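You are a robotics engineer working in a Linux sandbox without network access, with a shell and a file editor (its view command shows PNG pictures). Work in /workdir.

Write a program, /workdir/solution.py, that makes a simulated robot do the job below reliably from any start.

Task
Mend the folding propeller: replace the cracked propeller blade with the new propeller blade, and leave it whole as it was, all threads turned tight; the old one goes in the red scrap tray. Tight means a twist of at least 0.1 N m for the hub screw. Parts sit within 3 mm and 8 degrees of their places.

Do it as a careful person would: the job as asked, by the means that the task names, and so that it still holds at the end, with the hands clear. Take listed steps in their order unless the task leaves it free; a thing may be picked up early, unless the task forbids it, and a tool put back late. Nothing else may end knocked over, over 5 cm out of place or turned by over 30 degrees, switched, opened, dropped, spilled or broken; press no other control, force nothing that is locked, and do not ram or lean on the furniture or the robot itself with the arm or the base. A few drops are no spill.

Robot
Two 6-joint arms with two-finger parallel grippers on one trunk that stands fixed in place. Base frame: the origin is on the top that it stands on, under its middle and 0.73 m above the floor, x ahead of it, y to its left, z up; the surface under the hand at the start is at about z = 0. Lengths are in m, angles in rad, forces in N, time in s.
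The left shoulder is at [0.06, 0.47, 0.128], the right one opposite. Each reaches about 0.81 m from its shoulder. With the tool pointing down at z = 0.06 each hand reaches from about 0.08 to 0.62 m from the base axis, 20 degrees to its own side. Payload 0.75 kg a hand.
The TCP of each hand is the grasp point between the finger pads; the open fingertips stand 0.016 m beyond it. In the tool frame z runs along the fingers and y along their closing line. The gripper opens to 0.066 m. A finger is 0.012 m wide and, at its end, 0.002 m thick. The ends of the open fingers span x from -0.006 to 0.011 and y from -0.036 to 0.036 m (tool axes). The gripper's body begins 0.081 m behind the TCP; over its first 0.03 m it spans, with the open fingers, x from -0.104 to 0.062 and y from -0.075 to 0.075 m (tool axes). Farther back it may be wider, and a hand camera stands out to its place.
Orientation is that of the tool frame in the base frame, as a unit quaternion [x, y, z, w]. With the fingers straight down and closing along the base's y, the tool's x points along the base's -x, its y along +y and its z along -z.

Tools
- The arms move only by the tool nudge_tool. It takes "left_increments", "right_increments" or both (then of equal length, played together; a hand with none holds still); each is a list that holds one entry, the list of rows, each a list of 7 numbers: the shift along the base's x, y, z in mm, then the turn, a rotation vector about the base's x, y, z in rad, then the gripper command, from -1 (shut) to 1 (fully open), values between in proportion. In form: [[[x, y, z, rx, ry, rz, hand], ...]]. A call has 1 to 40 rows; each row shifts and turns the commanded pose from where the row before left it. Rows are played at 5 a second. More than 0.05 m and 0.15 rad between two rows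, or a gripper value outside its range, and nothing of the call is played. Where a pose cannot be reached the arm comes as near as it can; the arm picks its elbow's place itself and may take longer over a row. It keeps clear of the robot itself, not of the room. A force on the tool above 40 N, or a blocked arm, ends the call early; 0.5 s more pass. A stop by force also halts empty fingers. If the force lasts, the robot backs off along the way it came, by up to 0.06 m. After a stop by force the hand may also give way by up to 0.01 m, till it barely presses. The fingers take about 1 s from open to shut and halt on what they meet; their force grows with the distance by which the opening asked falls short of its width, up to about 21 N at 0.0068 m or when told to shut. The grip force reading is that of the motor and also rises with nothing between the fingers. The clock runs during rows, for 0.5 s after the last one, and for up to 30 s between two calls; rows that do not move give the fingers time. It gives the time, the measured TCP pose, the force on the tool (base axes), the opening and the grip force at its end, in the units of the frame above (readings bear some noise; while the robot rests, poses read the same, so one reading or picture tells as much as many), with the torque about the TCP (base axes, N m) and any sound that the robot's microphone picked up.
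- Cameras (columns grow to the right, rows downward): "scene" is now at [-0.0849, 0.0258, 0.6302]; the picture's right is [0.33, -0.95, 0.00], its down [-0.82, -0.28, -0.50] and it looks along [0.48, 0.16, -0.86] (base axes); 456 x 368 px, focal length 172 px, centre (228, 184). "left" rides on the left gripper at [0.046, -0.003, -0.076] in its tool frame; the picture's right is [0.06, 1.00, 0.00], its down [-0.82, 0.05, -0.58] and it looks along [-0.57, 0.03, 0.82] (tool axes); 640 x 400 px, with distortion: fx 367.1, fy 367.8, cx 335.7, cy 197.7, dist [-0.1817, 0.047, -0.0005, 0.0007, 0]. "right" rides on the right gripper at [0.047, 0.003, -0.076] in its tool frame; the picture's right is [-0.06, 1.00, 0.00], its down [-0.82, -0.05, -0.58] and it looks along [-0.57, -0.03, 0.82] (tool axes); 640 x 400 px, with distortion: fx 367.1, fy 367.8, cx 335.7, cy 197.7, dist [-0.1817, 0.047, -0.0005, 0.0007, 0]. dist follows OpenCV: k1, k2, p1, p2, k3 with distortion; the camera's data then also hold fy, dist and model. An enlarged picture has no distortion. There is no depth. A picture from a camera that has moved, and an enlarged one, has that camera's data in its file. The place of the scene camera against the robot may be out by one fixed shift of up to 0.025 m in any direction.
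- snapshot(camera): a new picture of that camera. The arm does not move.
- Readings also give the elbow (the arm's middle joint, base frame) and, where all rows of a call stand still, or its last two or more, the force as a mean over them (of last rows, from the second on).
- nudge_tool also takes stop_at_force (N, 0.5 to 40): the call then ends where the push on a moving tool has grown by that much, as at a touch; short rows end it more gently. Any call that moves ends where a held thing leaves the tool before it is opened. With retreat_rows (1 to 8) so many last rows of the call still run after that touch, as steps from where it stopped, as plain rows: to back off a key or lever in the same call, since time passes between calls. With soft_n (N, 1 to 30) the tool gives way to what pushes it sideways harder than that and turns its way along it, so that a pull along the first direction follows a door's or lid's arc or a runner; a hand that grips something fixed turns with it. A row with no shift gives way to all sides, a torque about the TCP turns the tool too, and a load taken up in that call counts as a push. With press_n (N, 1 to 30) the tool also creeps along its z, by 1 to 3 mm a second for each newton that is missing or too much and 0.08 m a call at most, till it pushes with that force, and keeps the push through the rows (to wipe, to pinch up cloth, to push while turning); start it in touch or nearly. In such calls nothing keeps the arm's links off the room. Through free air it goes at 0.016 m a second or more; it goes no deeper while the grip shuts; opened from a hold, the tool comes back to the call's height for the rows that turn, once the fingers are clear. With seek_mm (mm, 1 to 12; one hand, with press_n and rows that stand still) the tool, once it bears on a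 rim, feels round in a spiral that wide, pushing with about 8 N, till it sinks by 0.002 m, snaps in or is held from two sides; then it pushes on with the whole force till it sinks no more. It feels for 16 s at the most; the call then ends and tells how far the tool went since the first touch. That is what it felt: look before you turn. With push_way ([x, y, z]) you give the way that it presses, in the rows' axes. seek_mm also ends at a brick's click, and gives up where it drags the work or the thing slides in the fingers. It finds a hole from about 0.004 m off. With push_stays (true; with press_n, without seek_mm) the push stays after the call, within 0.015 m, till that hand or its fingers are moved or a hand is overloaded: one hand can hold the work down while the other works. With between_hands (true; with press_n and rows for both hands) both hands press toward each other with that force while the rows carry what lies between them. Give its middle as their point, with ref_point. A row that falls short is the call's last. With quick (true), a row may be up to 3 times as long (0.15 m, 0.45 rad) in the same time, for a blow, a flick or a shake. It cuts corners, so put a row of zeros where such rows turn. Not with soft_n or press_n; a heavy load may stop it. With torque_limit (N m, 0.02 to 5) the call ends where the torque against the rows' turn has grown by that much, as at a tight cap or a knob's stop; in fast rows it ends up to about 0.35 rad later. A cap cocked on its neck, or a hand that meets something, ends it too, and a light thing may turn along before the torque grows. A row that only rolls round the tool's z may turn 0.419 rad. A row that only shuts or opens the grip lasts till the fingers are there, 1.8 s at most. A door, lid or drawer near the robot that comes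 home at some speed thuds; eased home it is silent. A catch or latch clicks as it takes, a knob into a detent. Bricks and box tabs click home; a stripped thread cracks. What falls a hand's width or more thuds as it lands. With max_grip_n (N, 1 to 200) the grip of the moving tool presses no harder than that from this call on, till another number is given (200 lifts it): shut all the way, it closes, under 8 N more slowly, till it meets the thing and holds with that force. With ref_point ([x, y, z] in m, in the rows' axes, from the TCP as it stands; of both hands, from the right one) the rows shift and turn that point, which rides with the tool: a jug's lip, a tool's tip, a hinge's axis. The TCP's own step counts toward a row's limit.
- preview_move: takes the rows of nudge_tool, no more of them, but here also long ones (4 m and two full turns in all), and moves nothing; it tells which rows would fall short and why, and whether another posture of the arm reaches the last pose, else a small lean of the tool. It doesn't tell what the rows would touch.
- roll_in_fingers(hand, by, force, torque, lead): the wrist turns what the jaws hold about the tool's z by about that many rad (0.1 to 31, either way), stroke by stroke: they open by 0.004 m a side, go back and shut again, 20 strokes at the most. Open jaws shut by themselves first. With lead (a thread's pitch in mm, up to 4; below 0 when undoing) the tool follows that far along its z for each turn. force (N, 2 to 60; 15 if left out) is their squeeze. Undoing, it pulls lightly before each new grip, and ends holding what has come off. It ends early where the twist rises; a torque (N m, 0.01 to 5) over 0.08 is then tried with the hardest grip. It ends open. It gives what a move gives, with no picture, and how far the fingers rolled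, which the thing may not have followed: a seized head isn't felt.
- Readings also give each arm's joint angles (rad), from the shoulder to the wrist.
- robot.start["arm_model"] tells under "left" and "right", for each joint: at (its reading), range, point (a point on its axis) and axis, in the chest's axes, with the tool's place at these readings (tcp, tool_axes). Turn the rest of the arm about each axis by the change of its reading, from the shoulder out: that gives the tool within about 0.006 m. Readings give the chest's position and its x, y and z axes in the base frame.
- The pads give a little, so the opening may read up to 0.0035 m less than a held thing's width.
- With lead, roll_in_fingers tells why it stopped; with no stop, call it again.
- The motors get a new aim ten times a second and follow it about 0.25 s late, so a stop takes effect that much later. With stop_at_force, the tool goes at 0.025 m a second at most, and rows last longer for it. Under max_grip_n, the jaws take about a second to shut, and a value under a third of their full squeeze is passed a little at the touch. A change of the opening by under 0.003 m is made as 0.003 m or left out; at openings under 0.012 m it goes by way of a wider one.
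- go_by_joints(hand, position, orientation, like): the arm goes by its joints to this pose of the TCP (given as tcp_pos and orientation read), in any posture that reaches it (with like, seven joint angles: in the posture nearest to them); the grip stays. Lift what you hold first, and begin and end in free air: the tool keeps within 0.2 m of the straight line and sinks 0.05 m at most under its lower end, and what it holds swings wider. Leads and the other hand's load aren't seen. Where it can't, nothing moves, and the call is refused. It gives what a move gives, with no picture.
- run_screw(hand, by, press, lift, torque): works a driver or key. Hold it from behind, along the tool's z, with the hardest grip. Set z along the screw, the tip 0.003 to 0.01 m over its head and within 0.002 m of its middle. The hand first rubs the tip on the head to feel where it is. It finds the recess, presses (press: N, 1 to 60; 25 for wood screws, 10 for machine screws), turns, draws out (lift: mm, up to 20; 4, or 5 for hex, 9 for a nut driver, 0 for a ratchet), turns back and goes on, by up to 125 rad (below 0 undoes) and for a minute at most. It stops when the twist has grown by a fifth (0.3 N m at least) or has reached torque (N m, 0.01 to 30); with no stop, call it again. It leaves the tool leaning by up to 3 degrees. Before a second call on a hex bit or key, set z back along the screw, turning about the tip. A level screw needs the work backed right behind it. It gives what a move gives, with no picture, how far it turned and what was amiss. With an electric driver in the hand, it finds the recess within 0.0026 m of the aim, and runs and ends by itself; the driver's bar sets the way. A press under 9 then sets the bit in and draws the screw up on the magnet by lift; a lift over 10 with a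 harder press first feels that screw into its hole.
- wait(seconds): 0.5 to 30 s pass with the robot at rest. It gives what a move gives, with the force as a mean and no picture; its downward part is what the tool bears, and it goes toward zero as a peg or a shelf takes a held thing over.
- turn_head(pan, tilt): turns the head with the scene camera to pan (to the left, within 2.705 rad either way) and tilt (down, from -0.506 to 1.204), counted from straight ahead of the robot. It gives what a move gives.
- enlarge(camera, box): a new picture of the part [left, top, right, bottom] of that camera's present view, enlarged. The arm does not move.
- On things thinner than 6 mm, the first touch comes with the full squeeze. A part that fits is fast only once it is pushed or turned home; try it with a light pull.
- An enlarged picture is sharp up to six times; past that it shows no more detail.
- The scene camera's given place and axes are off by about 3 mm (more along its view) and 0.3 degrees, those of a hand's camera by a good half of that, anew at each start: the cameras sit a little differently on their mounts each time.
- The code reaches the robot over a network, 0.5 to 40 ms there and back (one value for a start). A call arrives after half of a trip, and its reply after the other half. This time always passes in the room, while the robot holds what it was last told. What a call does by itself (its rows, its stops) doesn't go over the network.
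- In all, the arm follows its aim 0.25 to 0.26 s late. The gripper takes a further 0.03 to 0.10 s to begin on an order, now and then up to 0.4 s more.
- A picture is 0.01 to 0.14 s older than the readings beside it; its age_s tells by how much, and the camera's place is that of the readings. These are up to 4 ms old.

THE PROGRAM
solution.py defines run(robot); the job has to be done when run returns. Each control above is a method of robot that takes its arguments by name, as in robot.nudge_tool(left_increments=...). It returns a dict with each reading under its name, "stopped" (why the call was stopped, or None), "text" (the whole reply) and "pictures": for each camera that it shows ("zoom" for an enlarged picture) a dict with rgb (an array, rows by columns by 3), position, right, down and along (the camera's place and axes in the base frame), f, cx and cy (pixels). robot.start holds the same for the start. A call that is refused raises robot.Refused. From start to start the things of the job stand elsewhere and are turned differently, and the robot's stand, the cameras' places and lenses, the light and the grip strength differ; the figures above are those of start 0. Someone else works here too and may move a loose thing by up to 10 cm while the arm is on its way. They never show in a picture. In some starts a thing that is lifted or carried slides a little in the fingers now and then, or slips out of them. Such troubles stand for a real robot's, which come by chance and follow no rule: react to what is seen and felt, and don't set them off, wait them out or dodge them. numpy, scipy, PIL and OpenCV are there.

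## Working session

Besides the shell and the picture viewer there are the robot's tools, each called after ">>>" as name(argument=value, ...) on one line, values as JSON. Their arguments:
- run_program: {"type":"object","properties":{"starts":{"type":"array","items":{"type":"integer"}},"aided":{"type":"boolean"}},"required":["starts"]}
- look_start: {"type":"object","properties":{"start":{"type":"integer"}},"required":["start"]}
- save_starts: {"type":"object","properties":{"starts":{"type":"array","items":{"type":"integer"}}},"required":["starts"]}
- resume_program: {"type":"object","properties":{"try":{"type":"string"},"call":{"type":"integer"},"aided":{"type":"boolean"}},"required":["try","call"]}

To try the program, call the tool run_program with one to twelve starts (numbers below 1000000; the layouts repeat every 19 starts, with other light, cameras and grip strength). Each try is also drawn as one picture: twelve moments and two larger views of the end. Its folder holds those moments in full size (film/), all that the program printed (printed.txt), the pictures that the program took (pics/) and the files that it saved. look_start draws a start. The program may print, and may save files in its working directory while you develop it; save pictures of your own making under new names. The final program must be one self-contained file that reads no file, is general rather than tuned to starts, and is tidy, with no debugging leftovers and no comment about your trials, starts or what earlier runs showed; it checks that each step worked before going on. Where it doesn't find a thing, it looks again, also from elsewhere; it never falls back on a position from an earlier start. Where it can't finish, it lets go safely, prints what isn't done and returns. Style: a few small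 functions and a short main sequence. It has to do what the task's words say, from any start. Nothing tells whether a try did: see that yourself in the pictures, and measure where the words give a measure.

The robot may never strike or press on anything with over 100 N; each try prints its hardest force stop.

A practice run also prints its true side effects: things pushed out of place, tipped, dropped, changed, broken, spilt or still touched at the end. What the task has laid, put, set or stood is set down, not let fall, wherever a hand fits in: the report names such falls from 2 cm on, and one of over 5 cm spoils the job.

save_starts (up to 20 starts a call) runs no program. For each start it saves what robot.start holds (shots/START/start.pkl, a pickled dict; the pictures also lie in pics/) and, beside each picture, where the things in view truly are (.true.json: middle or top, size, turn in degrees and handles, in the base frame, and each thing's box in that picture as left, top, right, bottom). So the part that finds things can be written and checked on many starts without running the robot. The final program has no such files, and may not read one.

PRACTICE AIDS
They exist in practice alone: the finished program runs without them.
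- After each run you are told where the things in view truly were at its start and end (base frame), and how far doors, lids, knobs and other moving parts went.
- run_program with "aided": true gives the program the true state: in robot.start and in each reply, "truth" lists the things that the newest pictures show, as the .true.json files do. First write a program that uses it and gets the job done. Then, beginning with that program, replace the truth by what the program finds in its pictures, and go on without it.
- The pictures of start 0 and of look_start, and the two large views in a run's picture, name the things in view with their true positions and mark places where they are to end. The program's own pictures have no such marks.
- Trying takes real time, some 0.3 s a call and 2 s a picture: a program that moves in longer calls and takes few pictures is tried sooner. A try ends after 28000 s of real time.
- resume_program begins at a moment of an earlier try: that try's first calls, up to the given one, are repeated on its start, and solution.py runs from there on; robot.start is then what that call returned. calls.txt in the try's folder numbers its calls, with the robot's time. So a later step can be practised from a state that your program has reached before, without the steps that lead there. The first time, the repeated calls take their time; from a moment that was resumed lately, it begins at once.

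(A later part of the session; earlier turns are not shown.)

```bash
cd /workdir && cat models.py && cat mk fin lg && cat dev.py && cat e.py
```

```text
# ---------------------------------------------------------------- the things: convex hulls, each with its kind of edge

def aerofoil(profile):
    return np.vstack([grid([x], (-half, half), [z]) for x, half, z in profile])


def moved(T, outlines):
    return [(apply(T, hull), channel) for hull, channel in outlines]


def toned(outlines, channel):
    return [(hull, channel) for hull, _ in outlines]


BASE = [(grid((-30, 30), (-180, 180), (0, 6)), 'blue')] + [
    (lathe([(4.3, 8.4)], x, y), 'light') for x in (-19.5, 19.5) for y in (-110, 110)]
MOTOR = [(lathe([(32.5, 52), (32.5, 60.5), (31, 62)]), 'solid')]
RING = lathe([(11.4, 0), (12, .6), (12, 9.4), (11.4, 10)])
BARE_HUB = MOTOR + [(lathe([(3, 62), (3, 97), (1.9, 99)]), 'dark'), (RING + (0, 18, 62), 'dark')]
FORK = [(grid((13 * side, 17.5 * side), (-164, -152), (62, 70.5)), 'any') for side in (-1, 1)]
CAP = [(lathe([(26.7, 0), (26.7, 7.3), (14, 25), (11.4, 31.2), (6.5, 34.3), (2, 36)]), 'orange')]
PLATE = [(lathe([(27, 0), (27, 3.3), (26.3, 4)]), 'any'), (lathe([(7.5, 4), (7.5, 15.5)]), 'any')]
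SCREW = [(lathe([(5.25, 0), (5.25, 2.7), (4.4, 4)]), 'any')]
TRAY = [(grid((-115, 115), (-37.5, 37.5), (0, 22)), 'red')]
BLADE = [(RING, 'any'), (lathe([(5.2, 10)]), 'any'),
         (aerofoil([(33, 12.2, 3.5), (43, 15.2, 3.5), (58, 16.5, 3), (76, 16.3, 3), (104, 14.2, 2.5), (125, 12.2, 2),
                    (150, 8.6, 2), (162, 5.9, 1.5), (168, 1.5, 1.5)]), 'any')]
LOOSE_BLADE = toned(BLADE[::2], 'slate') + BLADE[1:2]

CAP_SEAT, PLATE_SEAT, BLADE_SEAT = flat(0, 0, 75), flat(0, 0, 72, np.pi / 2), flat(0, -18, 62, -np.pi / 2)
UPRIGHTS = [lathe([(32.5, 6), (32.5, 35), (32.5, 62), (3, 99)], n=12)] + [
    grid((-17, 0, 17), (152 * side, 164 * side), (6, 40, 72)) for side in (-1, 1)]
BLADE_BOX = grid(np.r_[0:169:21], (-17, 17), (0, 10))

# Points of a thing and round it, with the colour that each group shows.
JIG_MARKS = [(grid((-24, -18), np.r_[-150:-59:15, 60:151:15], [6]), 'blue'), (lathe([(10, 88), (20, 88)], n=8), 'orange'),
             (grid([-42], np.r_[-170:171:20], [0]), 'mat')]
TRAY_MARKS = [(grid(np.r_[-108:109:18], (-28, 0, 28), [15]), 'red'), (grid((-130, 130), (-20, 0, 20), [15]), 'mat')]
CAP_MARKS = [(lathe([(r, z)], n=12), colour) for r, z, colour in ((10, 20, 'orange'), (20, 10, 'orange'), (42, 0, 'not_orange'))]
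PLATE_MARKS = [(lathe([(r, 4)], n=12), 'grey') for r in (10, 22)] + [(arc, 'mat') for arc in np.split(lathe([(34, 2)], n=16), 4)]
BLADE_MARKS = [(lathe([(8.5, 10)], n=10), 'slate'),
               (np.vstack([grid(np.r_[18:131:14], [0], [4]), grid((60, 80, 100), (-10, 10), [4])]), 'slate')] + [
    (np.array([(-22, 6, 4), (22, 16, 4), (150, 18, 4), (178, 4, 4), *grid(np.r_[0:141:20], [24], [4])]) * (1, side, 1), 'not_slate')
    for side in (-1, 1)]
SCRAP_MARKS = [(BLADE_MARKS[1][0] + (0, 0, 4), 'grey'), (grid(np.r_[0:161:20], (-26, 26), [8]), 'red')]
NEW_HINTS, OLD_HINTS = [[(BLADE_MARKS[1][0], 'mid_tone'), (grid((146, 152, 158), (-3, 3), [3]), tip)]
                        for tip in ('rather_warm', 'rather_pale')]
#!/bin/bash
cd /workdir; touch job.py; cat core.py models.py job.py dev.py e.py > solution.py
#!/bin/bash
cd /workdir; cat core.py models.py job.py | grep -v '  #D$' > solution.py
#!/bin/bash
# lg RUN START [pattern]
grep -v '^  fit.*True' /workdir/runs/$1_start$2/log.txt | grep -E "${3:-.}" | tr -s ' ' | cut -c1-${W:-150}

import pickle, sys
np.set_printoptions(precision=3,suppress=True,linewidth=170)
NS=[0];LOUD=[1]
def pr(d): return str(np.round(np.r_[d[:3],np.degrees(d[3:])],1))
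def save(v,outlines=(),name='o',pts=None):
    im=np.clip(v.image,0,255).astype(np.uint8).copy();im[v.clear==0]=im[v.clear==0]//2+np.uint8([60,0,60])
    for V,ch in outlines:
        for u in v.outline(V)[1]: cv2.circle(im,tuple(int(a*16) for a in u),8,(255,255,0),-1,cv2.LINE_AA,4)
    if pts is not None:
        for u in v.project(np.atleast_2d(pts)): cv2.circle(im,tuple(int(a*16) for a in u),24,(255,0,255),-1,cv2.LINE_AA,4)
    NS[0]+=1;cv2.imwrite('v%03d_%s.png'%(NS[0],name.replace(' ','_')),im[:,:,::-1])
_fit=fit
def fit(view,body,outlines=None,least=.4):
    A=inv(view.eye.pose)@body.pose;B=body.pose;ok=_fit(view,body,outlines,least);ol=placed(body,outlines or body.outlines);n=m=0;px=max(.6,.25*view.focal[0]/norm(ol[0][0].mean(0)-view.eye.pose[:3,3]))
    for h,c in ol:
        _,u,nn=view.outline(h);o,g=view.edges(c,u,nn,2+px);n+=len(u);m+=int((g&(abs(o)<.4+px)).sum())
    if LOUD[0]:
        save(view,ol,body.name);print('  fit%d'%NS[0],body.name,ok,m,n,'rel',pr(minus(inv(view.eye.pose)@body.pose,A)),'at',pr(minus(body.pose,np.eye(4))))
    return ok
def show(a,tag='',T=None):
    r=a.reply;print(tag,a.side[0],'t%.0f'%r['time_s'],pr(minus(a.pose,down(0,0,0) if T is None else T)),'F',np.array(r[a.side+'_wrist_force']),'gap %.1f'%a.gap,(r['stopped'] or '')[:90],r.get('heard') or '')
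def truths(robot,cam='scene'): return robot.snapshot(camera=cam).get('truth',[])
def truth(robot,*names,cam='scene'):
    for t in truths(robot,cam):
        if any(n in t['name'] for n in names): print('   T',t['name'],t.get('centre'),'yaw',t['yaw'],'tilt',t.get('tilt'),t.get('foot_top_z'))
class _P(pickle.Pickler):
    def persistent_id(s,o):
        if hasattr(o,'Refused') and not isinstance(o,type): return 'robot'
        if isinstance(o,type) and o.__name__ in globals() and globals()[o.__name__] is o and o.__module__ not in sys.modules: return o.__name__
        if isinstance(o,type) and o.__name__ in ('Belief','Body','View','Head','Arm','Bench','Grip','Screw'): return o.__name__
def keep(obj,name='state'): _P(open(name+'.pkl','wb')).dump(obj)
def restore(robot,f):
    u=pickle.Unpickler(open('/workdir/runs/'+f,'rb'))
    class U(pickle.Unpickler):
        def persistent_load(s,k): return robot if k=='robot' else globals()[k]
    return U(open('/workdir/runs/'+f,'rb')).load()
_take=Arm.take
def _t(s,r):
    if r.get('stopped') or r.get('heard'): print('  !!',s.side,'t%.1f'%r['time_s'],(r.get('stopped') or '')[:110],r.get('heard') or '')
    return _take(s,r)
Arm.take=_t

import builtins
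_log=open('log.txt','w') if __name__!='solution' and 'OFF' not in globals() else None
def print(*a,**k):
    builtins.print(*a,**k,file=_log or sys.stdout,flush=True)
    if _log and str(a[0]).startswith(('Trying','Stopped','The hands')): builtins.print(*a)

TR=[[]];TRUE=[''];RB=[None];ND=[0]
class Spy:
    def __init__(s,r): s.r=r;s.Refused=r.Refused;s.start=r.start;RB[0]=s
    def __getattr__(s,k):
        f=getattr(s.r,k)
        def g(**a):
            r=f(**a)
            if k in('snapshot','enlarge'): TR[0]=r.get('truth',[])
            return r
        return g
def st(name='hub screw',snap=False,cam='right'):
    if snap and 'truth' in RB[0].start: RB[0].snapshot(camera=cam)
    return [(*np.round(np.array(a['centre'])*1e3).astype(int).tolist(),int(a['yaw']),a['tilt']) for a in TR[0] if name in a['name'] and 'centre' in a and not any(w in a['name'] for w in('lens','gimbal','block','driver'))]
def report(b):
    if 'truth' in RB[0].start:
        st(snap=True,cam='scene');print('  TRUTH',*[(n,st(n)) for n in('cracked','blade','hub plate','hub screw','spinner','red scrap')])
def stage(b,name):
    print('=====',name,b.robot.wait(seconds=.5)['time_s']);keep(b,name);report(b)
def again(robot,f,side='right',opening=None):
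    b=restore(robot,f)
    for a in b.arms:
        a.take(robot.start);a.lost=True;a.aim=a.q+a.sag
    if opening is not None: getattr(b,side).opening=opening
    return b
class Eye:
    def __init__(s,T): s.pose=T
def dump(b,view,x,best,wave):
    p=apply(b.plate.pose,(x,0,0));t=[a for a in st() if abs(a[1]-p[1])<15]
    TRUE[0]='T z%d %d e%.0f'%(t[0][2]-73,t[0][3],(np.degrees(np.angle(wave)/4)-t[0][3]+45)%90-45) if t else ''
    TRUE[0]+=' y%.1f w%.2f'%(best[1],abs(wave)/120)
    ND[0]+=1
    if ND[0]%6==1:
        v=dict(view.__dict__);v['eye']=view.eye.pose;v.pop('channels',0);v.pop('colours',0);v['image']=np.clip(v['image'],0,255).astype(np.uint8)
        pickle.dump(dict(view=v,plate=b.plate.pose,x=x,truth=t,best=best),open('d%03d.pkl'%ND[0],'wb'))
def resume(robot,folder,name):
    robot=Spy(robot);b=restore(robot,folder+'/'+name+'.pkl');relink(b);todo=STEPS[[s[1].__name__ for s in STEPS].index(name):]
    for _,step,part in todo:
        stage(b,step.__name__);persist(b,step,getattr(b,part))
    let_go(b);stage(b,'end')
def relink(b):
    b.new.outlines=b.old.outlines=BLADE;b.cap.grip=CAP_GRIP;b.plate.grip=PLATE_GRIP
    for t in (b.new,b.old):
        if t.grip: t.grip=[g for g in BLADE_GRIPS if np.allclose(g.pose,t.grip.pose)][0]
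import traceback
_run=run
def run(robot):
    try: (globals().get('main') or _run)(robot)
    except Exception as e:
        print(traceback.format_exc());builtins.print('CRASH',repr(e)[:150])
def scr(b):
    s=st('hub screw',True);p=st('hub plate');return p,s
def lower(b,thing,place,end,drift):
    arm, hand = thing.parent, lambda height: above(place, height) @ inv(thing.local)
    travel(arm, hand(0));arm.go(hand(30));examine(b, thing)
    arm.go(hand(14), 8);arm.trim(hand(11), 2.5, tries=2);p0=arm.pose
    arm.press(flat(*drift)@hand(end), 3)
    d=minus(arm.pose,hand(0))[:3];lat=(arm.pose-p0)[:2,3];F=arm.reply['right_wrist_force'][2];held=scr(b)
    if end>0: arm.jaws(17)
    arm.jaws(24)
    thing.put(flat(*thing.pose[:2, 3], place[2, 3], yaw_of(thing.pose)), lying(3, .04))
    arm.go(above(arm.pose, 25), 6);p,s=scr(b)
    print('SET',end,'drift',np.round(drift,1),'lat',lat.round(1),'z %.1f F%.0f'%(d[2],F),'held',[(q[2],q[4]) for q in held[0]+held[1]],'after',[(q[2],q[4]) for q in p+s])
    return max([q[4] for q in s]+[0])
def drop(b,t,rng,z):
    arm=b.right;take(b,arm,t,t.grip);T=above(arm.pose,z-arm.pose[2,3]);arm.go(T)
    a=rng.uniform(0,6.3);v=rng.uniform(0,22);qs=[arm.solve(flat(v*k*np.cos(a),v*k*np.sin(a))@T,arm.q)+arm.sag for k in (1,2,3)]
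    arm.send(qs,[0,19,19]);arm.take(b.robot.wait(seconds=1.5));arm.jaws(40);p,s=scr(b)
    print('DROP from',z,'v %.0f'%v,p,s);arm.jaws(0)
    return len(s)==2 and max(q[4] for q in s)<20
def main(robot):
    robot=Spy(robot);b=Bench(robot);survey(b,b.jig);t=b.plate;arm=b.right
    rng=np.random.default_rng(int(abs(robot.start['left_tcp_pos'][0])*1e4));now=lambda:robot.wait(seconds=.5)['time_s']
    persist(b,remove_cap,b.cap)
    for s in b.screws: undo(b,s)
    spots=list(workable(b,arm,parking_spots(b,t)[:60],t.grip,2));stage(b,'undone')
    for k in range(24):
        try:
            if k: 
                persist(b,lambda b,t:take(b,arm,t,t.grip),t)
            else: take(b,arm,t,t.grip,40)
            a=rng.uniform(0,6.3);r=rng.uniform(0,3)
            if lower(b,t,spots[rng.integers(len(spots))],[7,4,7,4,-1.5][k%5] if k<20 else -1.5,r*np.array([np.cos(a),np.sin(a)]))>20: print('TOPPLED');stage(b,'toppled');return
        except Failure as f: print('FAILED',f);return
    for z in (60,60,155,155,155):
        if not drop(b,t,rng,z): break
        recover(b,t);print('FOUND',pr(minus(t.pose,np.eye(4))))
```

```bash
cd /workdir && sed -n 1,380p job.py
```

```text
# ---------------------------------------------------------------- the bench

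SAFE_Z = 155
PARKED = dict(left=down(300, 330, 220, -.5), right=down(300, -330, 220, .5))
TABLE_MIDDLE = np.array([250, -30, 0])


class Grip:
    """The tool's pose on a thing, and the thing's width there."""

    def __init__(self, place, width):
        self.pose, self.width = place, width


class Screw:
    """A hub screw: its x on the plate, the turns that it is out from its seat and the angle of its cross."""

    def __init__(self, x):
        self.x, self.out, self.angle = x, 0., None


def blade_grip(x, height, width, yaw, pitch):
    return Grip(down(x, 0, height + 6 * abs(np.sin(pitch)), yaw, pitch) @ pose((0, 0, -16)), width)


BLADE_GRIPS = [blade_grip(0, 3, 24, flip + skew, pitch)
               for pitch in (0, .25, -.25, .45, -.45) for skew in (0, .35, -.35) for flip in (0, np.pi)]
EDGE_GRIPS = [blade_grip(104, -2.5, 28, flip, pitch) for pitch in (0, .25, .45, -.25, .6, -.45) for flip in (0, np.pi)]
CAP_GRIP, PLATE_GRIP, RING_GRIP = Grip(down(0, 0, 33), 28), Grip(down(1.5, 0, 22), 15), BLADE_GRIPS[0]


class Bench:
    """The robot's parts and the things of the job."""

    def __init__(self, robot):
        self.robot, self.belief = robot, Belief()
        self.arms = self.left, self.right = [Arm(robot, self.belief, side) for side in ('left', 'right')]
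        self.head = Head(robot, self.belief)
        self.jig = Body(self.belief, 'propeller jig', BASE + moved(CAP_SEAT, CAP), JIG_MARKS)
        self.tray = Body(self.belief, 'scrap tray', TRAY, TRAY_MARKS)
        self.cap = Body(self.belief, 'spinner cap', CAP, CAP_MARKS, CAP_SEAT, CAP_GRIP)
        self.plate = Body(self.belief, 'hub plate', PLATE, PLATE_MARKS, PLATE_SEAT, PLATE_GRIP)
        self.new = Body(self.belief, 'new blade', BLADE, BLADE_MARKS, BLADE_SEAT, hints=NEW_HINTS)
        self.old = Body(self.belief, 'cracked blade', BLADE, BLADE_MARKS, BLADE_SEAT, hints=OLD_HINTS)
        self.parts, self.screws = [self.cap, self.plate, self.old, self.new], [Screw(-18), Screw(18)]
        for thing in (self.jig, self.tray, self.new):
            thing.local = pose(TABLE_MIDDLE)

    def uprights(self):
        """What stands up from the jig's base, as convex hulls; nothing before the jig has been found."""
        seats = [flat(0, 0, 0, np.pi) @ BLADE_SEAT] + [BLADE_SEAT] * (self.jig in (self.old.parent, self.new.parent))
        hulls = UPRIGHTS + [apply(seat, BLADE_BOX) for seat in seats]
        return [apply(self.jig.pose, hull) for hull in hulls if self.jig.found]

    def holder(self, thing):
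        return thing.parent if thing.parent in self.arms and thing.parent.gap > 4 else None


def overhead(T):
    return above(T, max(SAFE_Z - T[2, 3], 0))


def rise(arm):
    if arm.pose[2, 3] < SAFE_Z - 15:
        arm.go(overhead(arm.pose))
    if arm.lost:
        arm.sync()


def travel(arm, T):
    """Takes the hand over everything on the bench to above a pose."""
    rise(arm)
    arm.swing(overhead(T))


def park(*arms):
    for arm in arms:
        if norm(minus(arm.pose, PARKED[arm.side])[:3]) > 40:
            travel(arm, PARKED[arm.side])


# ---------------------------------------------------------------- finding things

def calibrate_fingers(arm):
    """Finds where the camera sits relative to the fingertips, by each finger and then by both."""
    fingers = Body(arm.belief, 'fingers', [(finger(arm.gap, side, 50), 'dark') for side in (-1, 1)])
    fingers.put(pose(), np.zeros(6), arm)
    arm.eye.put(arm.eye.local, (2, 2, 3, .003, .003, .003), arm)
    view = arm.look(apply(arm.pose, (2, 0, 14)), 105, past_fingers=False)
    for outline in fingers.outlines:
        fit(view, fingers, [outline], .5)
    if not fit(view, fingers, least=.7):
        raise Mishap(f'the {arm.side} fingers do not show clearly')


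def outlines_of(bench, thing):
    """The edges by which a thing is known where it is now."""
    if thing is bench.plate:
        lift = lambda screw: np.clip(screw.out, 0, 7) if thing.parent is bench.jig else 0 if thing.parent else 7
        return PLATE + [moved(pose((screw.x, 0, 4 + lift(screw))), SCREW)[0] for screw in bench.screws]
    return LOOSE_BLADE if thing.outlines is BLADE and not thing.parent else thing.outlines


def colour_share(view, points, colour):
    """The share of these points, as far as they show, that have a colour."""
    u = view.project(points)
    u = u[view.shows(u)]
    return map_coordinates(view.colours[colour], [u[:, 1], u[:, 0]], order=1).mean() if len(u) > 2 else 1


def agreement(view, thing):
    """How well the worst group of a thing's colour marks matches a picture."""
    print('  agree', thing.name, np.round([colour_share(view, apply(thing.pose, points), colour) for points, colour in thing.marks], 2))  #D
    return min(colour_share(view, apply(thing.pose, points), colour) for points, colour in thing.marks)


def sight(bench, arm, thing, point=None, width=None, least=.25):
    """Measures a thing by a hand's camera; tells whether it is there, as far as the camera can see."""
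    view = arm.look(point, width)
    if not width and sum(len(view.outline(hull)[1]) for hull, _ in placed(thing, thing.outlines)) < 30:
        return True
    return fit(view, thing, outlines_of(bench, thing), least) and (bool(thing.parent) or agreement(view, thing) > .5)


def table_view(bench):
    return bench.head.look(TABLE_MIDDLE, 900).without(bench.uprights())


def overview(bench):
    park(*bench.arms)
    return table_view(bench)


def views_round(bench, point):
    """Pictures of the table near a point: by the head, then by each hand from several sides."""
    yield overview(bench)
    for arm in bench.arms[::-1]:
        for yaw in (0, 1.2, -1.2, 2.4, -2.4):
            T = flat(*point[:2], 0, yaw) @ down(-40, 0, 220)
            if arm.plan(T) is not None and not any(arm is thing.parent for thing in bench.parts):
                arm.opening = FULL_OPEN
                travel(arm, T)
                yield arm.look().without(bench.uprights())
        park(arm)
    yield overview(bench)


def propped(view, part):
    """Whether a loose part may rest on something else than the bare mat."""
    return colour_share(view, apply(part.pose, np.vstack([p for p, _ in part.marks[2:]])), 'mat') < .85


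def locate(bench, thing, view, radius):
    """Searches a picture for a thing that lies on the mat or on something low; tells whether it is there."""
    twins = [apply(blade.pose, BLADE_BOX) for blade in (bench.old, bench.new) if blade.found and blade is not thing]
    round_part = dict(yaws=[yaw_of(thing.pose)]) if thing in (bench.cap, bench.plate) else {}
    place, score = find(view.without(twins * (thing.outlines is BLADE)), [*thing.marks, *thing.hints], thing.pose[:2, 3], radius, **round_part)
    print('locate', thing.name, '%.2f' % score, pr(minus(place, np.eye(4)))); save(view, name='locate', pts=apply(place, np.vstack([p for p, _ in thing.marks])))  #D
    if score > .55:
        thing.put(place, lying(10, .06))
        if thing.seat is not None and propped(view, thing):
            print('propped')  #D
            thing.put(above(place, 5), (10, 10, 7, .06, .08, .06))
        fit(bench.head.look(place[:3, 3], 400), thing, PLATE if thing is bench.plate else outlines_of(bench, thing), .25)
    return score > .55


def on_seat(bench, part):
    """Whether a part that was last over its seat sits on it."""
    seat = bench.jig.pose @ part.seat
    if norm((part.pose - seat)[:2, 3]) > 20:
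        return False
    part.put(part.seat, (1.5, 1.5, 4, .08, .08, .1), bench.jig)
    travel(bench.right, seat @ (part.grip or RING_GRIP).pose)
    return fit(bench.right.look(*(() if part.outlines is BLADE else (seat[:3, 3], 110))), part, least=.4)


def search(bench, thing):
    """Finds a thing on its seat or on the table, round where it last was."""
    radius = 170 if thing.found and thing.outlines is not BLADE else 370
    if thing.parent and on_seat(bench, thing):
        return
    if not any(locate(bench, thing, view, radius) for view in views_round(bench, thing.pose[:3, 3])):
        raise Failure(f'the {thing.name} was not found')


def head_likeness(view, centres):
    """How much each point is like the middle of a screw's top, whose face ends in two circular edges."""
    level = view.circles(centres, (2.7, 4.1, 3, 4.4), 64)
    across, middle = level[:, 2:] - level[:, :2], level[:, 2:] + level[:, :2]
    along = .45 * (np.roll(middle, 1, 2) - np.roll(middle, -1, 2))
    return (across ** 2 / (across ** 2 + along ** 2 + .04 ** 2)).mean((1, 2))


def orient_plate(bench):
    """Finds by its screws how the plate is turned."""
    plate, arm = bench.plate, bench.right
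    travel(arm, down(*plate.pose[:2, 3], SAFE_Z, yaw_of(plate.pose)) @ pose((30, 0, 0)))
    view = arm.look(apply(plate.pose, (0, 0, 8)), 80)
    fit(view, plate, least=.2)
    likeness = head_likeness(view, apply(plate.pose, lathe([(r, 14.5) for r in np.arange(16.5, 19.6, .3)], n=360)))
    likeness = maximum_filter1d(likeness.reshape(-1, 360).max(0), 7, mode='wrap').reshape(2, 180).min(0)
    turn = wrap(2 * np.radians(likeness.argmax())) / 2
    print('orient %.0f %.2f' % (np.degrees(turn), likeness.max()))  #D
    if likeness.max() < .35:
        raise Failure('the screws are no longer in the hub plate')
    if not can_take(bench, arm, (plate.pose @ flat(0, 0, 0, turn))[None], PLATE_GRIP):
        turn += np.pi
    plate.put(plate.local @ flat(0, 0, 0, turn), (1, 1, .5, .003, .003, .05), plate.parent)


def crack_contrast(bench, blade):
    """How much thin bright lines stand out on a blade."""
    view = bench.head.look(apply(blade, (90, 0, 0)), 200)
    ridges = cv2.morphologyEx(view.channels['light'], cv2.MORPH_TOPHAT, np.ones((9, 9)))
    u = view.project(apply(blade, grid(np.r_[60:125], np.r_[-8:9], [4])))
    return np.percentile(map_coordinates(ridges, [u[:, 1], u[:, 0]], order=1), 96)


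def survey(bench, jig):
    """Finds the jig, with the cracked blade on its -y side, and the loose things; measures the arms against the jig."""
    for arm in bench.arms:
        calibrate_fingers(arm)
    for thing in (jig, bench.tray, bench.new):
        search(bench, thing)
    cracks = [crack_contrast(bench, jig.pose @ flat(0, 0, 0, turn) @ BLADE_SEAT) for turn in (0, np.pi)]
    print('cracks', np.round(cracks, 2))  #D
    if cracks[1] > cracks[0]:
        jig.put(jig.pose @ flat(0, 0, 0, np.pi), lying(15, .02))
    hub = jig.pose[:2, 3]
    for arm, places in ((bench.left, [(230, 130), (300, 170)]), (bench.right, hub - [(90, 110), (45, 0), (30, 60)])):
        for place in places:
            travel(arm, down(*place, 165, np.arctan2(*(hub - place)[::-1])))
            fit(arm.look(), jig, least=.25)
        park(arm)
    bench.cap.put(CAP_SEAT, np.zeros(6), jig)
    bench.plate.put(PLATE_SEAT, (.1, .1, .1, 0, 0, .01), jig)
    bench.old.put(BLADE_SEAT, (.4, .4, .2, .003, .003, .015), jig)


# ---------------------------------------------------------------- choosing places and grips

def clearance(bench, cell=4):
    """A function that tells how far points of the table now are from anything that is not bare mat."""
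    xs, ys = np.arange(-100, 600, cell), np.arange(-520, 520, cell)
    bare = cv2.medianBlur((overview(bench).chart('mat', xs, ys, 0) > .55).astype(np.uint8), 3)
    room = cv2.distanceTransform(np.pad(bare, 1), cv2.DIST_L2, 5)[1:-1, 1:-1] * cell
    return lambda p: map_coordinates(room, [(p[..., 0] - xs[0]) / cell, (p[..., 1] - ys[0]) / cell], order=1)


def hand_hits(T, points):
    x, y, z = apply(inv(T), points).T
    body = (z < -75) & (x > -110) & (x < 70) & (np.abs(y) < 82)
    camera = (z < -55) & (x > 15) & (x < 75) & (np.abs(y) < 30)
    fingers = (z < 16) & (np.abs(x - 3) < 17 - .3 * z) & (np.abs(y) < 32 - .4 * z)
    return np.any(body | camera | fingers)


def workable(bench, arm, places, grip, margin=1.):
    """Those places of a thing at which the arm can come down with this grip."""
    uprights = np.vstack(bench.uprights())
    for place in places[arm.may_reach(places @ grip.pose)]:
        T = place @ grip.pose
        clear = place[2, 3] > 50 or not hand_hits(T, uprights)
        if clear and arm.plan(T, margin=margin) is not None and arm.plan(overhead(T), T, margin=.5) is not None:
            yield place


def can_take(bench, arm, places, grip, margin=1.):
    return next(workable(bench, arm, places, grip, margin), None) is not None


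def parking_spots(bench, part):
    """Bare places for a round part, the best first: in easy reach of the right arm, out of the way of the blades."""
    room, spots = clearance(bench), grid(np.arange(100, 560, 10), np.arange(-480, -130, 10), [0])
    reach = norm(spots[:, :2] - bench.right.pivots[0, :2], axis=1)
    merit = (np.minimum(room(spots), 60) - .04 * np.abs(reach - 380)) * (reach > 280)
    for other, distance in ((bench.jig, 150), (bench.cap, 100)):
        merit[norm(spots - other.pose[:3, 3] * [1, 1, 0], axis=1) < distance] = 0
    yaw = yaw_of(bench.jig.pose @ part.seat)
    return np.reshape([flat(*spots[i], yaw) for i in np.argsort(-merit) if merit[i] > 30], (-1, 4, 4))


def relay_spots(bench):
    """Bare places for a blade, the best first."""
    room, turns = clearance(bench), np.array([flat(0, 0, 0, yaw) for yaw in np.radians(np.arange(-180, 180, 15))])
    spots = np.concatenate([pose(place) @ turns for place in grid(np.r_[140:420:8], np.r_[-240:140:16], [0])])
    axis = np.stack([spots[:, :3, 3] + x * spots[:, :3, 0] for x in range(0, 169, 21)])
    margin = (room(axis) - np.c_[[22, 14, 16, 16, 16, 16, 14, 10, 4]]).min(0)
    merit = np.minimum(margin, 25) - .15 * norm(axis[0] - (235, 0, 0), axis=1)
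    return spots[[i for i in np.argsort(-merit) if margin[i] > 8]]


def tray_spots(bench):
    return np.array([bench.tray.pose @ flat(0, 0, 4, turn) @ pose((-78, 0, 0)) for turn in (0, np.pi)])


def ways_to_take(bench, thing, margin):
    """The arms and grips by which a thing can be had."""
    if bench.holder(thing):
        return [(thing.parent, thing.grip)]
    grips = [thing.grip] if thing.outlines is not BLADE else [RING_GRIP] if thing.parent else BLADE_GRIPS
    return ((arm, grip) for grip in grips for arm in bench.arms if can_take(bench, arm, thing.pose[None], grip, margin))


# ---------------------------------------------------------------- taking, putting down, fitting

def check_hold(bench, thing):
    if not bench.holder(thing):
        raise Mishap(f'the {thing.name} has left the fingers')


def approach(bench, arm, thing, grip):
    """Goes down to a thing while watching it, until the open fingers stand round it."""
    hand = lambda height=0: above(thing.pose @ grip.pose, height)
    park(*(other for other in bench.arms if other is not arm))
    arm.opening = FULL_OPEN
    travel(arm, hand())
    for height, width in ((None, None), (55, None), (22, 95)):
        if height:
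            arm.opening = grip.width + (12 if width else 30)
            arm.go(hand(height))
        if not thing.parent:
            bench.belief.fade(thing.slot, 1, np.multiply(lying(3, .03), [1, 1, 0, 0, 0, 1]))
        if not sight(bench, arm, thing, apply(hand(), (0, 0, 12)) if width else None, width):
            raise Mishap(f'the {thing.name} is not where it was')
    arm.go(hand(6), 8)
    arm.trim(hand(5), 1.5, tries=2)
    arm.press(hand())


def take(bench, arm, thing, grip, lift=25):
    """Grips a thing and lifts it."""
    if bench.holder(thing):
        return
    approach(bench, arm, thing, grip)
    hand = lambda: thing.pose @ grip.pose
    if abs(arm.pose[2, 3] - hand()[2, 3]) > 1.2:
        arm.trim(hand(), 1, tries=1)
    show(arm, 'at', hand())  #D
    if not -4 < arm.jaws(0) - grip.width < 2:
        show(arm, 'missed', hand())  #D
        arm.jaws(grip.width + 12)
        raise Mishap(f'the fingers missed the {thing.name}')
    show(arm, 'shut', hand())  #D
    home, local = (thing.local, lying(1, .02), thing.parent), inv(arm.pose) @ thing.pose
    local[1, 3] -= apply(local @ grip.pose, (0, 0, 0))[1]
    thing.put(local, (1, .4, 1, .01, .02, .03), arm)
    thing.grip, top = grip, above(arm.pose, lift)
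    arm.go(top, 4)
    show(arm, 'up', top)  #D
    check_hold(bench, thing)
    if arm.pose[2, 3] < top[2, 3] - lift / 2:
        arm.press(arm.pose)
        arm.jaws(grip.width + 12)
        thing.put(*home)
        raise Mishap(f'the {thing.name} does not come free')


def examine(bench, thing):
    """Measures how a thing sits in the fingers; it may have slid."""
    check_hold(bench, thing)
    arm = thing.parent
    thing.put(thing.local, (2, .4, 2, .008, .04, .04), arm)
    views = [(None, None)] * (thing.outlines is BLADE) + [(apply(arm.pose, (0, 0, 12)), 95)]
    for point, width in views:
        sight(bench, arm, thing, point, width)
    print('in hand', thing.name, pr(minus(inv(thing.local), thing.grip.pose)), 'gap %.1f' % arm.gap, st(thing.name[-5:]))  #D


def check_tray(bench, blade):
    """Makes sure that the tray is still under a held blade; gives how it has shifted."""
    tray, before = bench.tray, bench.tray.pose
    if agreement(table_view(bench), tray) < .7:
        raise Mishap('the scrap tray is not where it was')
    tray.put(before, lying(4, .03))
    fit(blade.parent.look().without([apply(blade.pose, np.vstack([hull for hull, _ in BLADE]))]), tray, least=.2)
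    return tray.pose @ inv(before)
```

```bash
cd /workdir && sed -n 380,800p job.py
```

```text
    return tray.pose @ inv(before)


def set_down(bench, thing, place):
    """Carries a held thing to a place on a level surface and lets go of it there."""
    arm, hand = thing.parent, lambda height: above(place, height) @ inv(thing.local)
    travel(arm, hand(0))
    if place[2, 3] > 2:
        place = check_tray(bench, thing) @ place
    arm.go(hand(30))
    examine(bench, thing)
    arm.go(hand(12), 8)
    arm.trim(hand(9), 2.5, tries=2)
    arm.press(hand(-1.5), 3)
    show(arm, 'set', hand(0))  #D
    check_hold(bench, thing)
    if thing.pose[2, 3] > place[2, 3] + 8:
        raise Mishap(f'the place for the {thing.name} is not free')
    arm.jaws(thing.grip.width + 9)
    thing.put(flat(*thing.pose[:2, 3], place[2, 3], yaw_of(thing.pose)), lying(3, .04))
    arm.go(above(arm.pose, 25), 6)
    rise(arm)


def carry(bench, thing, places, lift=25):
    """Takes a thing to the first of these places that an arm can; tells whether there is one."""
    for margin in (2, 1):
        for arm, grip in ways_to_take(bench, thing, margin):
            for place in workable(bench, arm, places, grip, margin):
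                print('carry', thing.name, arm.side, pr(minus(grip.pose, down(0, 0, 0))), 'to', pr(minus(place, np.eye(4))))  #D
                take(bench, arm, thing, grip, lift)
                set_down(bench, thing, place)
                return True
    return False


def hand_over(bench, blade, takers):
    """Lays a blade where one of these arms can have it with its grip; tells whether there is such a place."""
    spots = relay_spots(bench)
    for margin in (2, 1):
        for (taker, next_grip), (arm, grip) in product(takers, ways_to_take(bench, blade, margin)):
            for spot in workable(bench, arm, spots[taker.may_reach(spots @ next_grip.pose)], grip, margin):
                if can_take(bench, taker, spot[None], next_grip, margin):
                    print('hand over', blade.name, arm.side, BLADE_GRIPS.index(grip), 'to', pr(minus(spot, np.eye(4))), taker.side, BLADE_GRIPS.index(next_grip))  #D
                    take(bench, arm, blade, grip)
                    set_down(bench, blade, spot)
                    return True
    return False


def tipping(spot, grip, side):
    """The hand's way down to where a blade stands on its edge, and sideways to tip it over."""
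    T = spot @ pose(turn=(-.35 * side, 0, 0)) @ grip.pose
    return [overhead(T)] + [pose(side * sweep * spot[:3, 1] + (0, 0, height)) @ T
                            for sweep, height in ((0, 30), (0, 13), (6.5, 23), (38, 23))]


def shift_on_edge(bench, blade, side=1):
    """Moves a blade by its aerofoil, which stands up on its edge in the squeeze; tells whether an arm can.

    Tipped toward its y side the blade lies as before, tipped the other way it is turned over.
    """
    spots, uprights = relay_spots(bench), np.vstack(bench.uprights())
    for grip, arm in product(EDGE_GRIPS, bench.arms):
        near = arm.may_reach(spots @ grip.pose) & can_take(bench, arm, blade.pose[None], grip)
        for path in (tipping(spot, grip, side) for spot in spots[near]):
            if arm.plan(*path, margin=2) is not None and not any(hand_hits(T, uprights) for T in path):
                print('on edge', blade.name, arm.side, EDGE_GRIPS.index(grip), 'to', pr(minus(path[2] @ inv(grip.pose), np.eye(4))), side)  #D
                approach(bench, arm, blade, grip)
                arm.jaws(0)
                arm.press(above(blade.pose @ grip.pose, 12))
                arm.jaws(0)
                show(arm, 'edge', blade.pose @ grip.pose); print(st('blade', True, arm.side))  #D
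                arm.go(above(arm.pose, 20), 4)
                travel(arm, path[0])
                arm.go(path[1])
                arm.press(path[2], 4)
                show(arm, 'edge down', path[2]); print(st('blade', True, arm.side))  #D
                arm.jaws(arm.gap + 13)
                for T in path[3:]:
                    arm.go(T, 3)
                search(bench, blade)
                return True
    return False


def bring_to(bench, blade, takers):
    """Passes a blade over the table until one of these arms can have it with its grip."""
    any_grip = [(arm, grip) for grip in BLADE_GRIPS for arm in dict(takers)]
    for _ in range(7):
        if any(way in takers for way in ways_to_take(bench, blade, 1)):
            return
        if not (hand_over(bench, blade, takers) or hand_over(bench, blade, any_grip) or shift_on_edge(bench, blade)):
            break
    raise Failure(f'the {blade.name} cannot be brought into reach')


def watch_hub(bench, part):
    """Measures a held part and the hub under it in one picture, and a blade's tip against its fork."""
    arm, jig = bench.right, bench.jig
    if part is bench.new:
        tip = arm.look(apply(part.pose, (135, 0, 0)), 110)
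        fit(tip, part, BLADE[2:], .2)
        fit(tip.without([apply(part.pose, BLADE[2][0])]), jig, FORK, .2)
    view = arm.look(apply(jig.pose, (0, 0, 70)), 95)
    fit(view, part, BLADE[:2] if part is bench.new else outlines_of(bench, part), .2)
    fit(view.without(hull for hull, _ in placed(part, part.outlines)), jig, BARE_HUB, .2)


def mount(bench, part, entry, push):
    """Lowers a held part over its peg, which it meets so many mm above its seat, and pushes it home.

    The cap slides in the fingers under the push, so its snap tells that it is home.
    """
    arm, seat = bench.right, lambda: bench.jig.pose @ part.seat
    hand, height = lambda up: above(seat(), up) @ inv(part.local), lambda: (part.pose - seat())[2, 3]
    tell = lambda tag: print(tag, pr(minus(part.pose, seat())), arm.reply['right_wrist_force'], st(part.name[-5:], True)[-2:])  #D
    travel(arm, hand(entry + 20))
    arm.go(hand(entry + 20))
    arm.heard = ''
    for attempt in range(12):
        if attempt % 3 == 0 or part is bench.cap:
            examine(bench, part)
            watch_hub(bench, part)
        arm.go(hand(entry + 5), 5)
        check_hold(bench, part)
        part.put(part.local, (.3, .1, .3, .003, .015, .005), arm)
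        watch_hub(bench, part)
        aside = .35 * np.sqrt(attempt) * np.array([-np.sin(2.4 * attempt - 2.4), -np.cos(2.4 * attempt - 2.4)])
        arm.trim(flat(*aside) @ hand(entry + 3), .9, part.local[:3, 3])
        arm.press(above(arm.pose, entry - 7 - height()))
        arm.wiggle()
        tell('in')  #D
        if height() < entry - 4.5:
            arm.press(above(arm.pose, -push - height()), 3)
            tell('seated')  #D
            if 'snap' in arm.heard if part is bench.cap else height() < 3:
                break
        arm.go(above(arm.pose, entry + 5 - height()), 5)
    else:
        raise Mishap(f'the {part.name} does not go onto the hub')
    arm.press(arm.pose)
    arm.jaws(part.grip.width + 10)
    part.put(part.seat, (.4, .4, .3, .003, .003, .03), bench.jig)
    arm.go(above(arm.pose, 30), 5)
    if not sight(bench, arm, part, apply(part.pose, (0, 0, 8)), 100):
        raise Mishap(f'the {part.name} does not sit on the hub')
    tell('left')  #D


# ---------------------------------------------------------------- the screws

SWEEP, SCREW_GAP = .55, 18
THREAD, PAST_SEAT = 6., .06  # in turns, of 1 mm each


def screw_grip(bench, screw, height, roll=0):
    """The tool's pose round a screw's head, with the fingertips so high above the plate."""
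    return bench.plate.pose @ down(screw.x, 0, 19.2 + height, np.pi * (screw.x > 0)) @ pose((1.5, 0, 0), (0, 0, roll))


def stroke_ends(bench, screw, way):
    """The tool's roll at the start and the end of a stroke: the boss and the wrist's range limit it."""
    arm = bench.right
    room = arm.limits[5] + [.06, -.06] - arm.plan(screw_grip(bench, screw, 0), margin=-1)[5]
    return np.clip([-SWEEP, SWEEP], *room)[::way]


def watch_screw(bench, screw):
    """Measures the angle of a screw's cross; gives roughly how far its head stands above the plate."""
    plate = bench.plate
    view = bench.right.look(apply(plate.pose, (.7 * screw.x, 0, 8)), 60)
    LOUD[0] = 0  #D
    fit(view, plate, least=.2)
    LOUD[0] = 1  #D
    centres = grid([screw.x], np.arange(-1.5, 1.6, .1), np.arange(6, 16.5, .15))
    likeness = head_likeness(view, apply(plate.pose, centres))
    best = centres[likeness.argmax()]
    notches, face = view.circles(apply(plate.pose, best), (3.1, 3.7), 120)[0]
    wave = np.tanh(np.abs(notches - face) / .25) @ np.exp(4j * np.arange(120) * np.pi / 60)
    screw.angle = np.angle(wave) / 4
    dump(bench, view, screw.x, best, wave); TRUE[0] += ' L%.2f' % likeness.max()  #D
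    return best[2] - 8


def reach_screw(bench, screw, way):
    """Brings the open fingers down round a screw's head."""
    arm = bench.right
    hand = lambda extra, roll=0: screw_grip(bench, screw, max(screw.out - 2, .5) + extra, roll)
    arm.jaws(SCREW_GAP)
    travel(arm, hand(0))
    fit(arm.look(), bench.jig, BASE + moved(PLATE_SEAT, PLATE), .25)
    for extra in (24, 11):
        arm.go(hand(extra))
        sight(bench, arm, bench.plate, apply(bench.plate.pose, (0, 0, 10)), 75)
    arm.go(hand(1), 4)
    arm.trim(hand(1))
    arm.go(hand(1, stroke_ends(bench, screw, way)[0]))
    watch_screw(bench, screw)


def stroke(bench, screw, way, press=0):
    """Rolls a screw's head once between the fingers, clockwise if the way is 1; tells whether it followed.

    With a press, in mm, the fingertips bear on the plate, which takes the load off the head while it turns.
    """
    arm, before, (first, last) = bench.right, screw.angle, stroke_ends(bench, screw, way)
    start = screw_grip(bench, screw, -press or max(screw.out - 2, .7), first)
    if norm(minus(start, arm.pose) * [1, 1, .7, 20, 20, 20]) > 1:
        arm.play(arm.line(start, 25), free=not press)
    was = minus(arm.pose, start)  #D
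    sweep = last - first
    if arm.roll((0, 0), (sweep, 0), (0, 0), (0, SCREW_GAP), (-sweep, SCREW_GAP), (0, SCREW_GAP), rate=.4):
        reach_screw(bench, screw, way)
    height, likely = watch_screw(bench, screw), .55 * abs(sweep)
    turned = likely + wrap(4 * (way * (before - screw.angle) - likely)) / 4
    screw.out -= way * turned / (2 * np.pi)
    screw.out += np.clip(np.clip(screw.out, height - 2.2, height + 2.2) - screw.out, -.2, .2)
    print('  s', screw.x, way, 'out %.2f h %.1f sh %.2f' % (screw.out, height, turned / abs(sweep)), 'P%g' % press, was[:3].round(1), minus(arm.pose, start)[:3].round(1), TRUE[0], 'F%.0f' % arm.reply['right_wrist_force'][2])  #D
    return turned > .3 * abs(sweep)


def undo(bench, screw):
    """Runs a screw out of its thread; it stays standing in the plate."""
    screw.out, stalls = min(screw.out, THREAD - .7), 0
    reach_screw(bench, screw, -1)
    for _ in range(100):
        stiff = screw.out < .15 or stalls > 0 and screw.out < 2
        stalls = 0 if stroke(bench, screw, -1, stiff * min(2 + 3 * stalls, 11)) else stalls + 1
        if screw.out > THREAD + .35:
            return
    raise Failure('a hub screw does not come out')


def tighten(bench, screw):
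    """Runs a screw down and on past its seat, until the fingers slip round it however hard they bear on the plate."""
    stalls = 0
    reach_screw(bench, screw, 1)
    for _ in range(100):
        followed = stroke(bench, screw, 1, (screw.out < .45 or stalls > 0) * min(2 + 3 * stalls, 8))
        stalls = 0 if followed or screw.out > 2.5 else stalls + 1
        if stalls >= (3 if screw.out < -PAST_SEAT else 7):
            return
    raise Failure('a hub screw does not go in')


# ---------------------------------------------------------------- the steps

def put_aside(bench, part, lift=45):
    places = relay_spots(bench) if part.outlines is BLADE else parking_spots(bench, part)
    if not carry(bench, part, places, lift):
        raise Failure(f'there is no room in reach for the {part.name}')


def remove_cap(bench, cap):
    if cap.parent:
        put_aside(bench, cap)


def remove_plate(bench, plate):
    if plate.parent is bench.jig:
        for screw in bench.screws:
            undo(bench, screw)
    if plate.parent:
        put_aside(bench, plate, 40)


def in_tray(bench):
    place, score = find(bench.head.look(bench.tray.pose[:3, 3], 320), SCRAP_MARKS, bench.tray.pose[:3, 3], 110)
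    print('in tray %.2f' % score, pr(minus(place, np.eye(4))))  #D
    return score > .64 and norm(apply(inv(bench.tray.pose) @ place, (78, 0, 0))) < 35


def scrap(bench, blade):
    search(bench, bench.tray)
    if not in_tray(bench):
        bring_to(bench, blade, [(arm, grip) for grip, arm in product(BLADE_GRIPS, bench.arms)
                                if can_take(bench, arm, tray_spots(bench), grip)])
        carry(bench, blade, tray_spots(bench))
    park(*bench.arms)
    if not in_tray(bench):
        raise Mishap(f'the {blade.name} is not in the tray')


def fit_blade(bench, blade):
    bring_to(bench, blade, [(bench.right, RING_GRIP)])
    take(bench, bench.right, blade, RING_GRIP)
    mount(bench, blade, 9.7, 2)


def fit_plate(bench, plate):
    take(bench, bench.right, plate, PLATE_GRIP, 40)
    for screw in bench.screws:
        screw.out = THREAD
    mount(bench, plate, 27, 2)


def tighten_screws(bench, _):
    for screw in bench.screws:
        tighten(bench, screw)


def fit_cap(bench, cap):
    take(bench, bench.right, cap, CAP_GRIP, 45)
    mount(bench, cap, 10, 14)


def recover(bench, thing):
    """Takes the hands out of the way and finds the thing again, unless it is still held."""
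    if thing.parent in bench.arms and not bench.holder(thing):
        thing.put(inv(bench.jig.pose) @ thing.pose, np.zeros(6), bench.jig)
    park(*bench.arms)
    if not bench.holder(thing) and not (thing is bench.old and in_tray(bench)):
        search(bench, thing)
        if thing is bench.plate and all(screw.out > THREAD - .1 for screw in bench.screws):
            orient_plate(bench)


def persist(bench, step, thing, tries=6):
    for attempt in range(tries):
        try:
            if attempt:
                recover(bench, thing)
            return step(bench, thing)
        except Mishap as mishap:
            print(f'Trying again: {mishap}')
            report(bench)  #D
    raise Failure('it went wrong too often')


def let_go(bench):
    """Puts down whatever is still held and takes the hands clear."""
    try:
        for thing in bench.parts:
            if bench.holder(thing):
                put_aside(bench, thing)
        park(*bench.arms)
    except (Failure, bench.robot.Refused) as failure:
        print(f'The hands could not be cleared: {failure}')


STEPS = [('find the parts', survey, 'jig'),
         ('take the spinner cap off', remove_cap, 'cap'),
         ('undo the screws and take the hub plate off', remove_plate, 'plate'),
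         ('put the cracked blade in the scrap tray', scrap, 'old'),
         ('set the new blade on its pin', fit_blade, 'new'),
         ('put the hub plate back', fit_plate, 'plate'),
         ('turn the screws tight', tighten_screws, 'plate'),
         ('push the spinner cap on', fit_cap, 'cap')]


def run(robot):
    robot = Spy(robot)  #D
    bench, todo = Bench(robot), list(STEPS)
    try:
        while todo:
            _, step, part = todo[0]
            stage(bench, step.__name__)  #D
            persist(bench, step, getattr(bench, part))
            todo.pop(0)
    except (Failure, robot.Refused) as failure:
        print(f'Stopped, as {failure}. Not done: ' + '; '.join(name for name, _, _ in todo))
    let_go(bench)
    stage(bench, 'end')  #D
```

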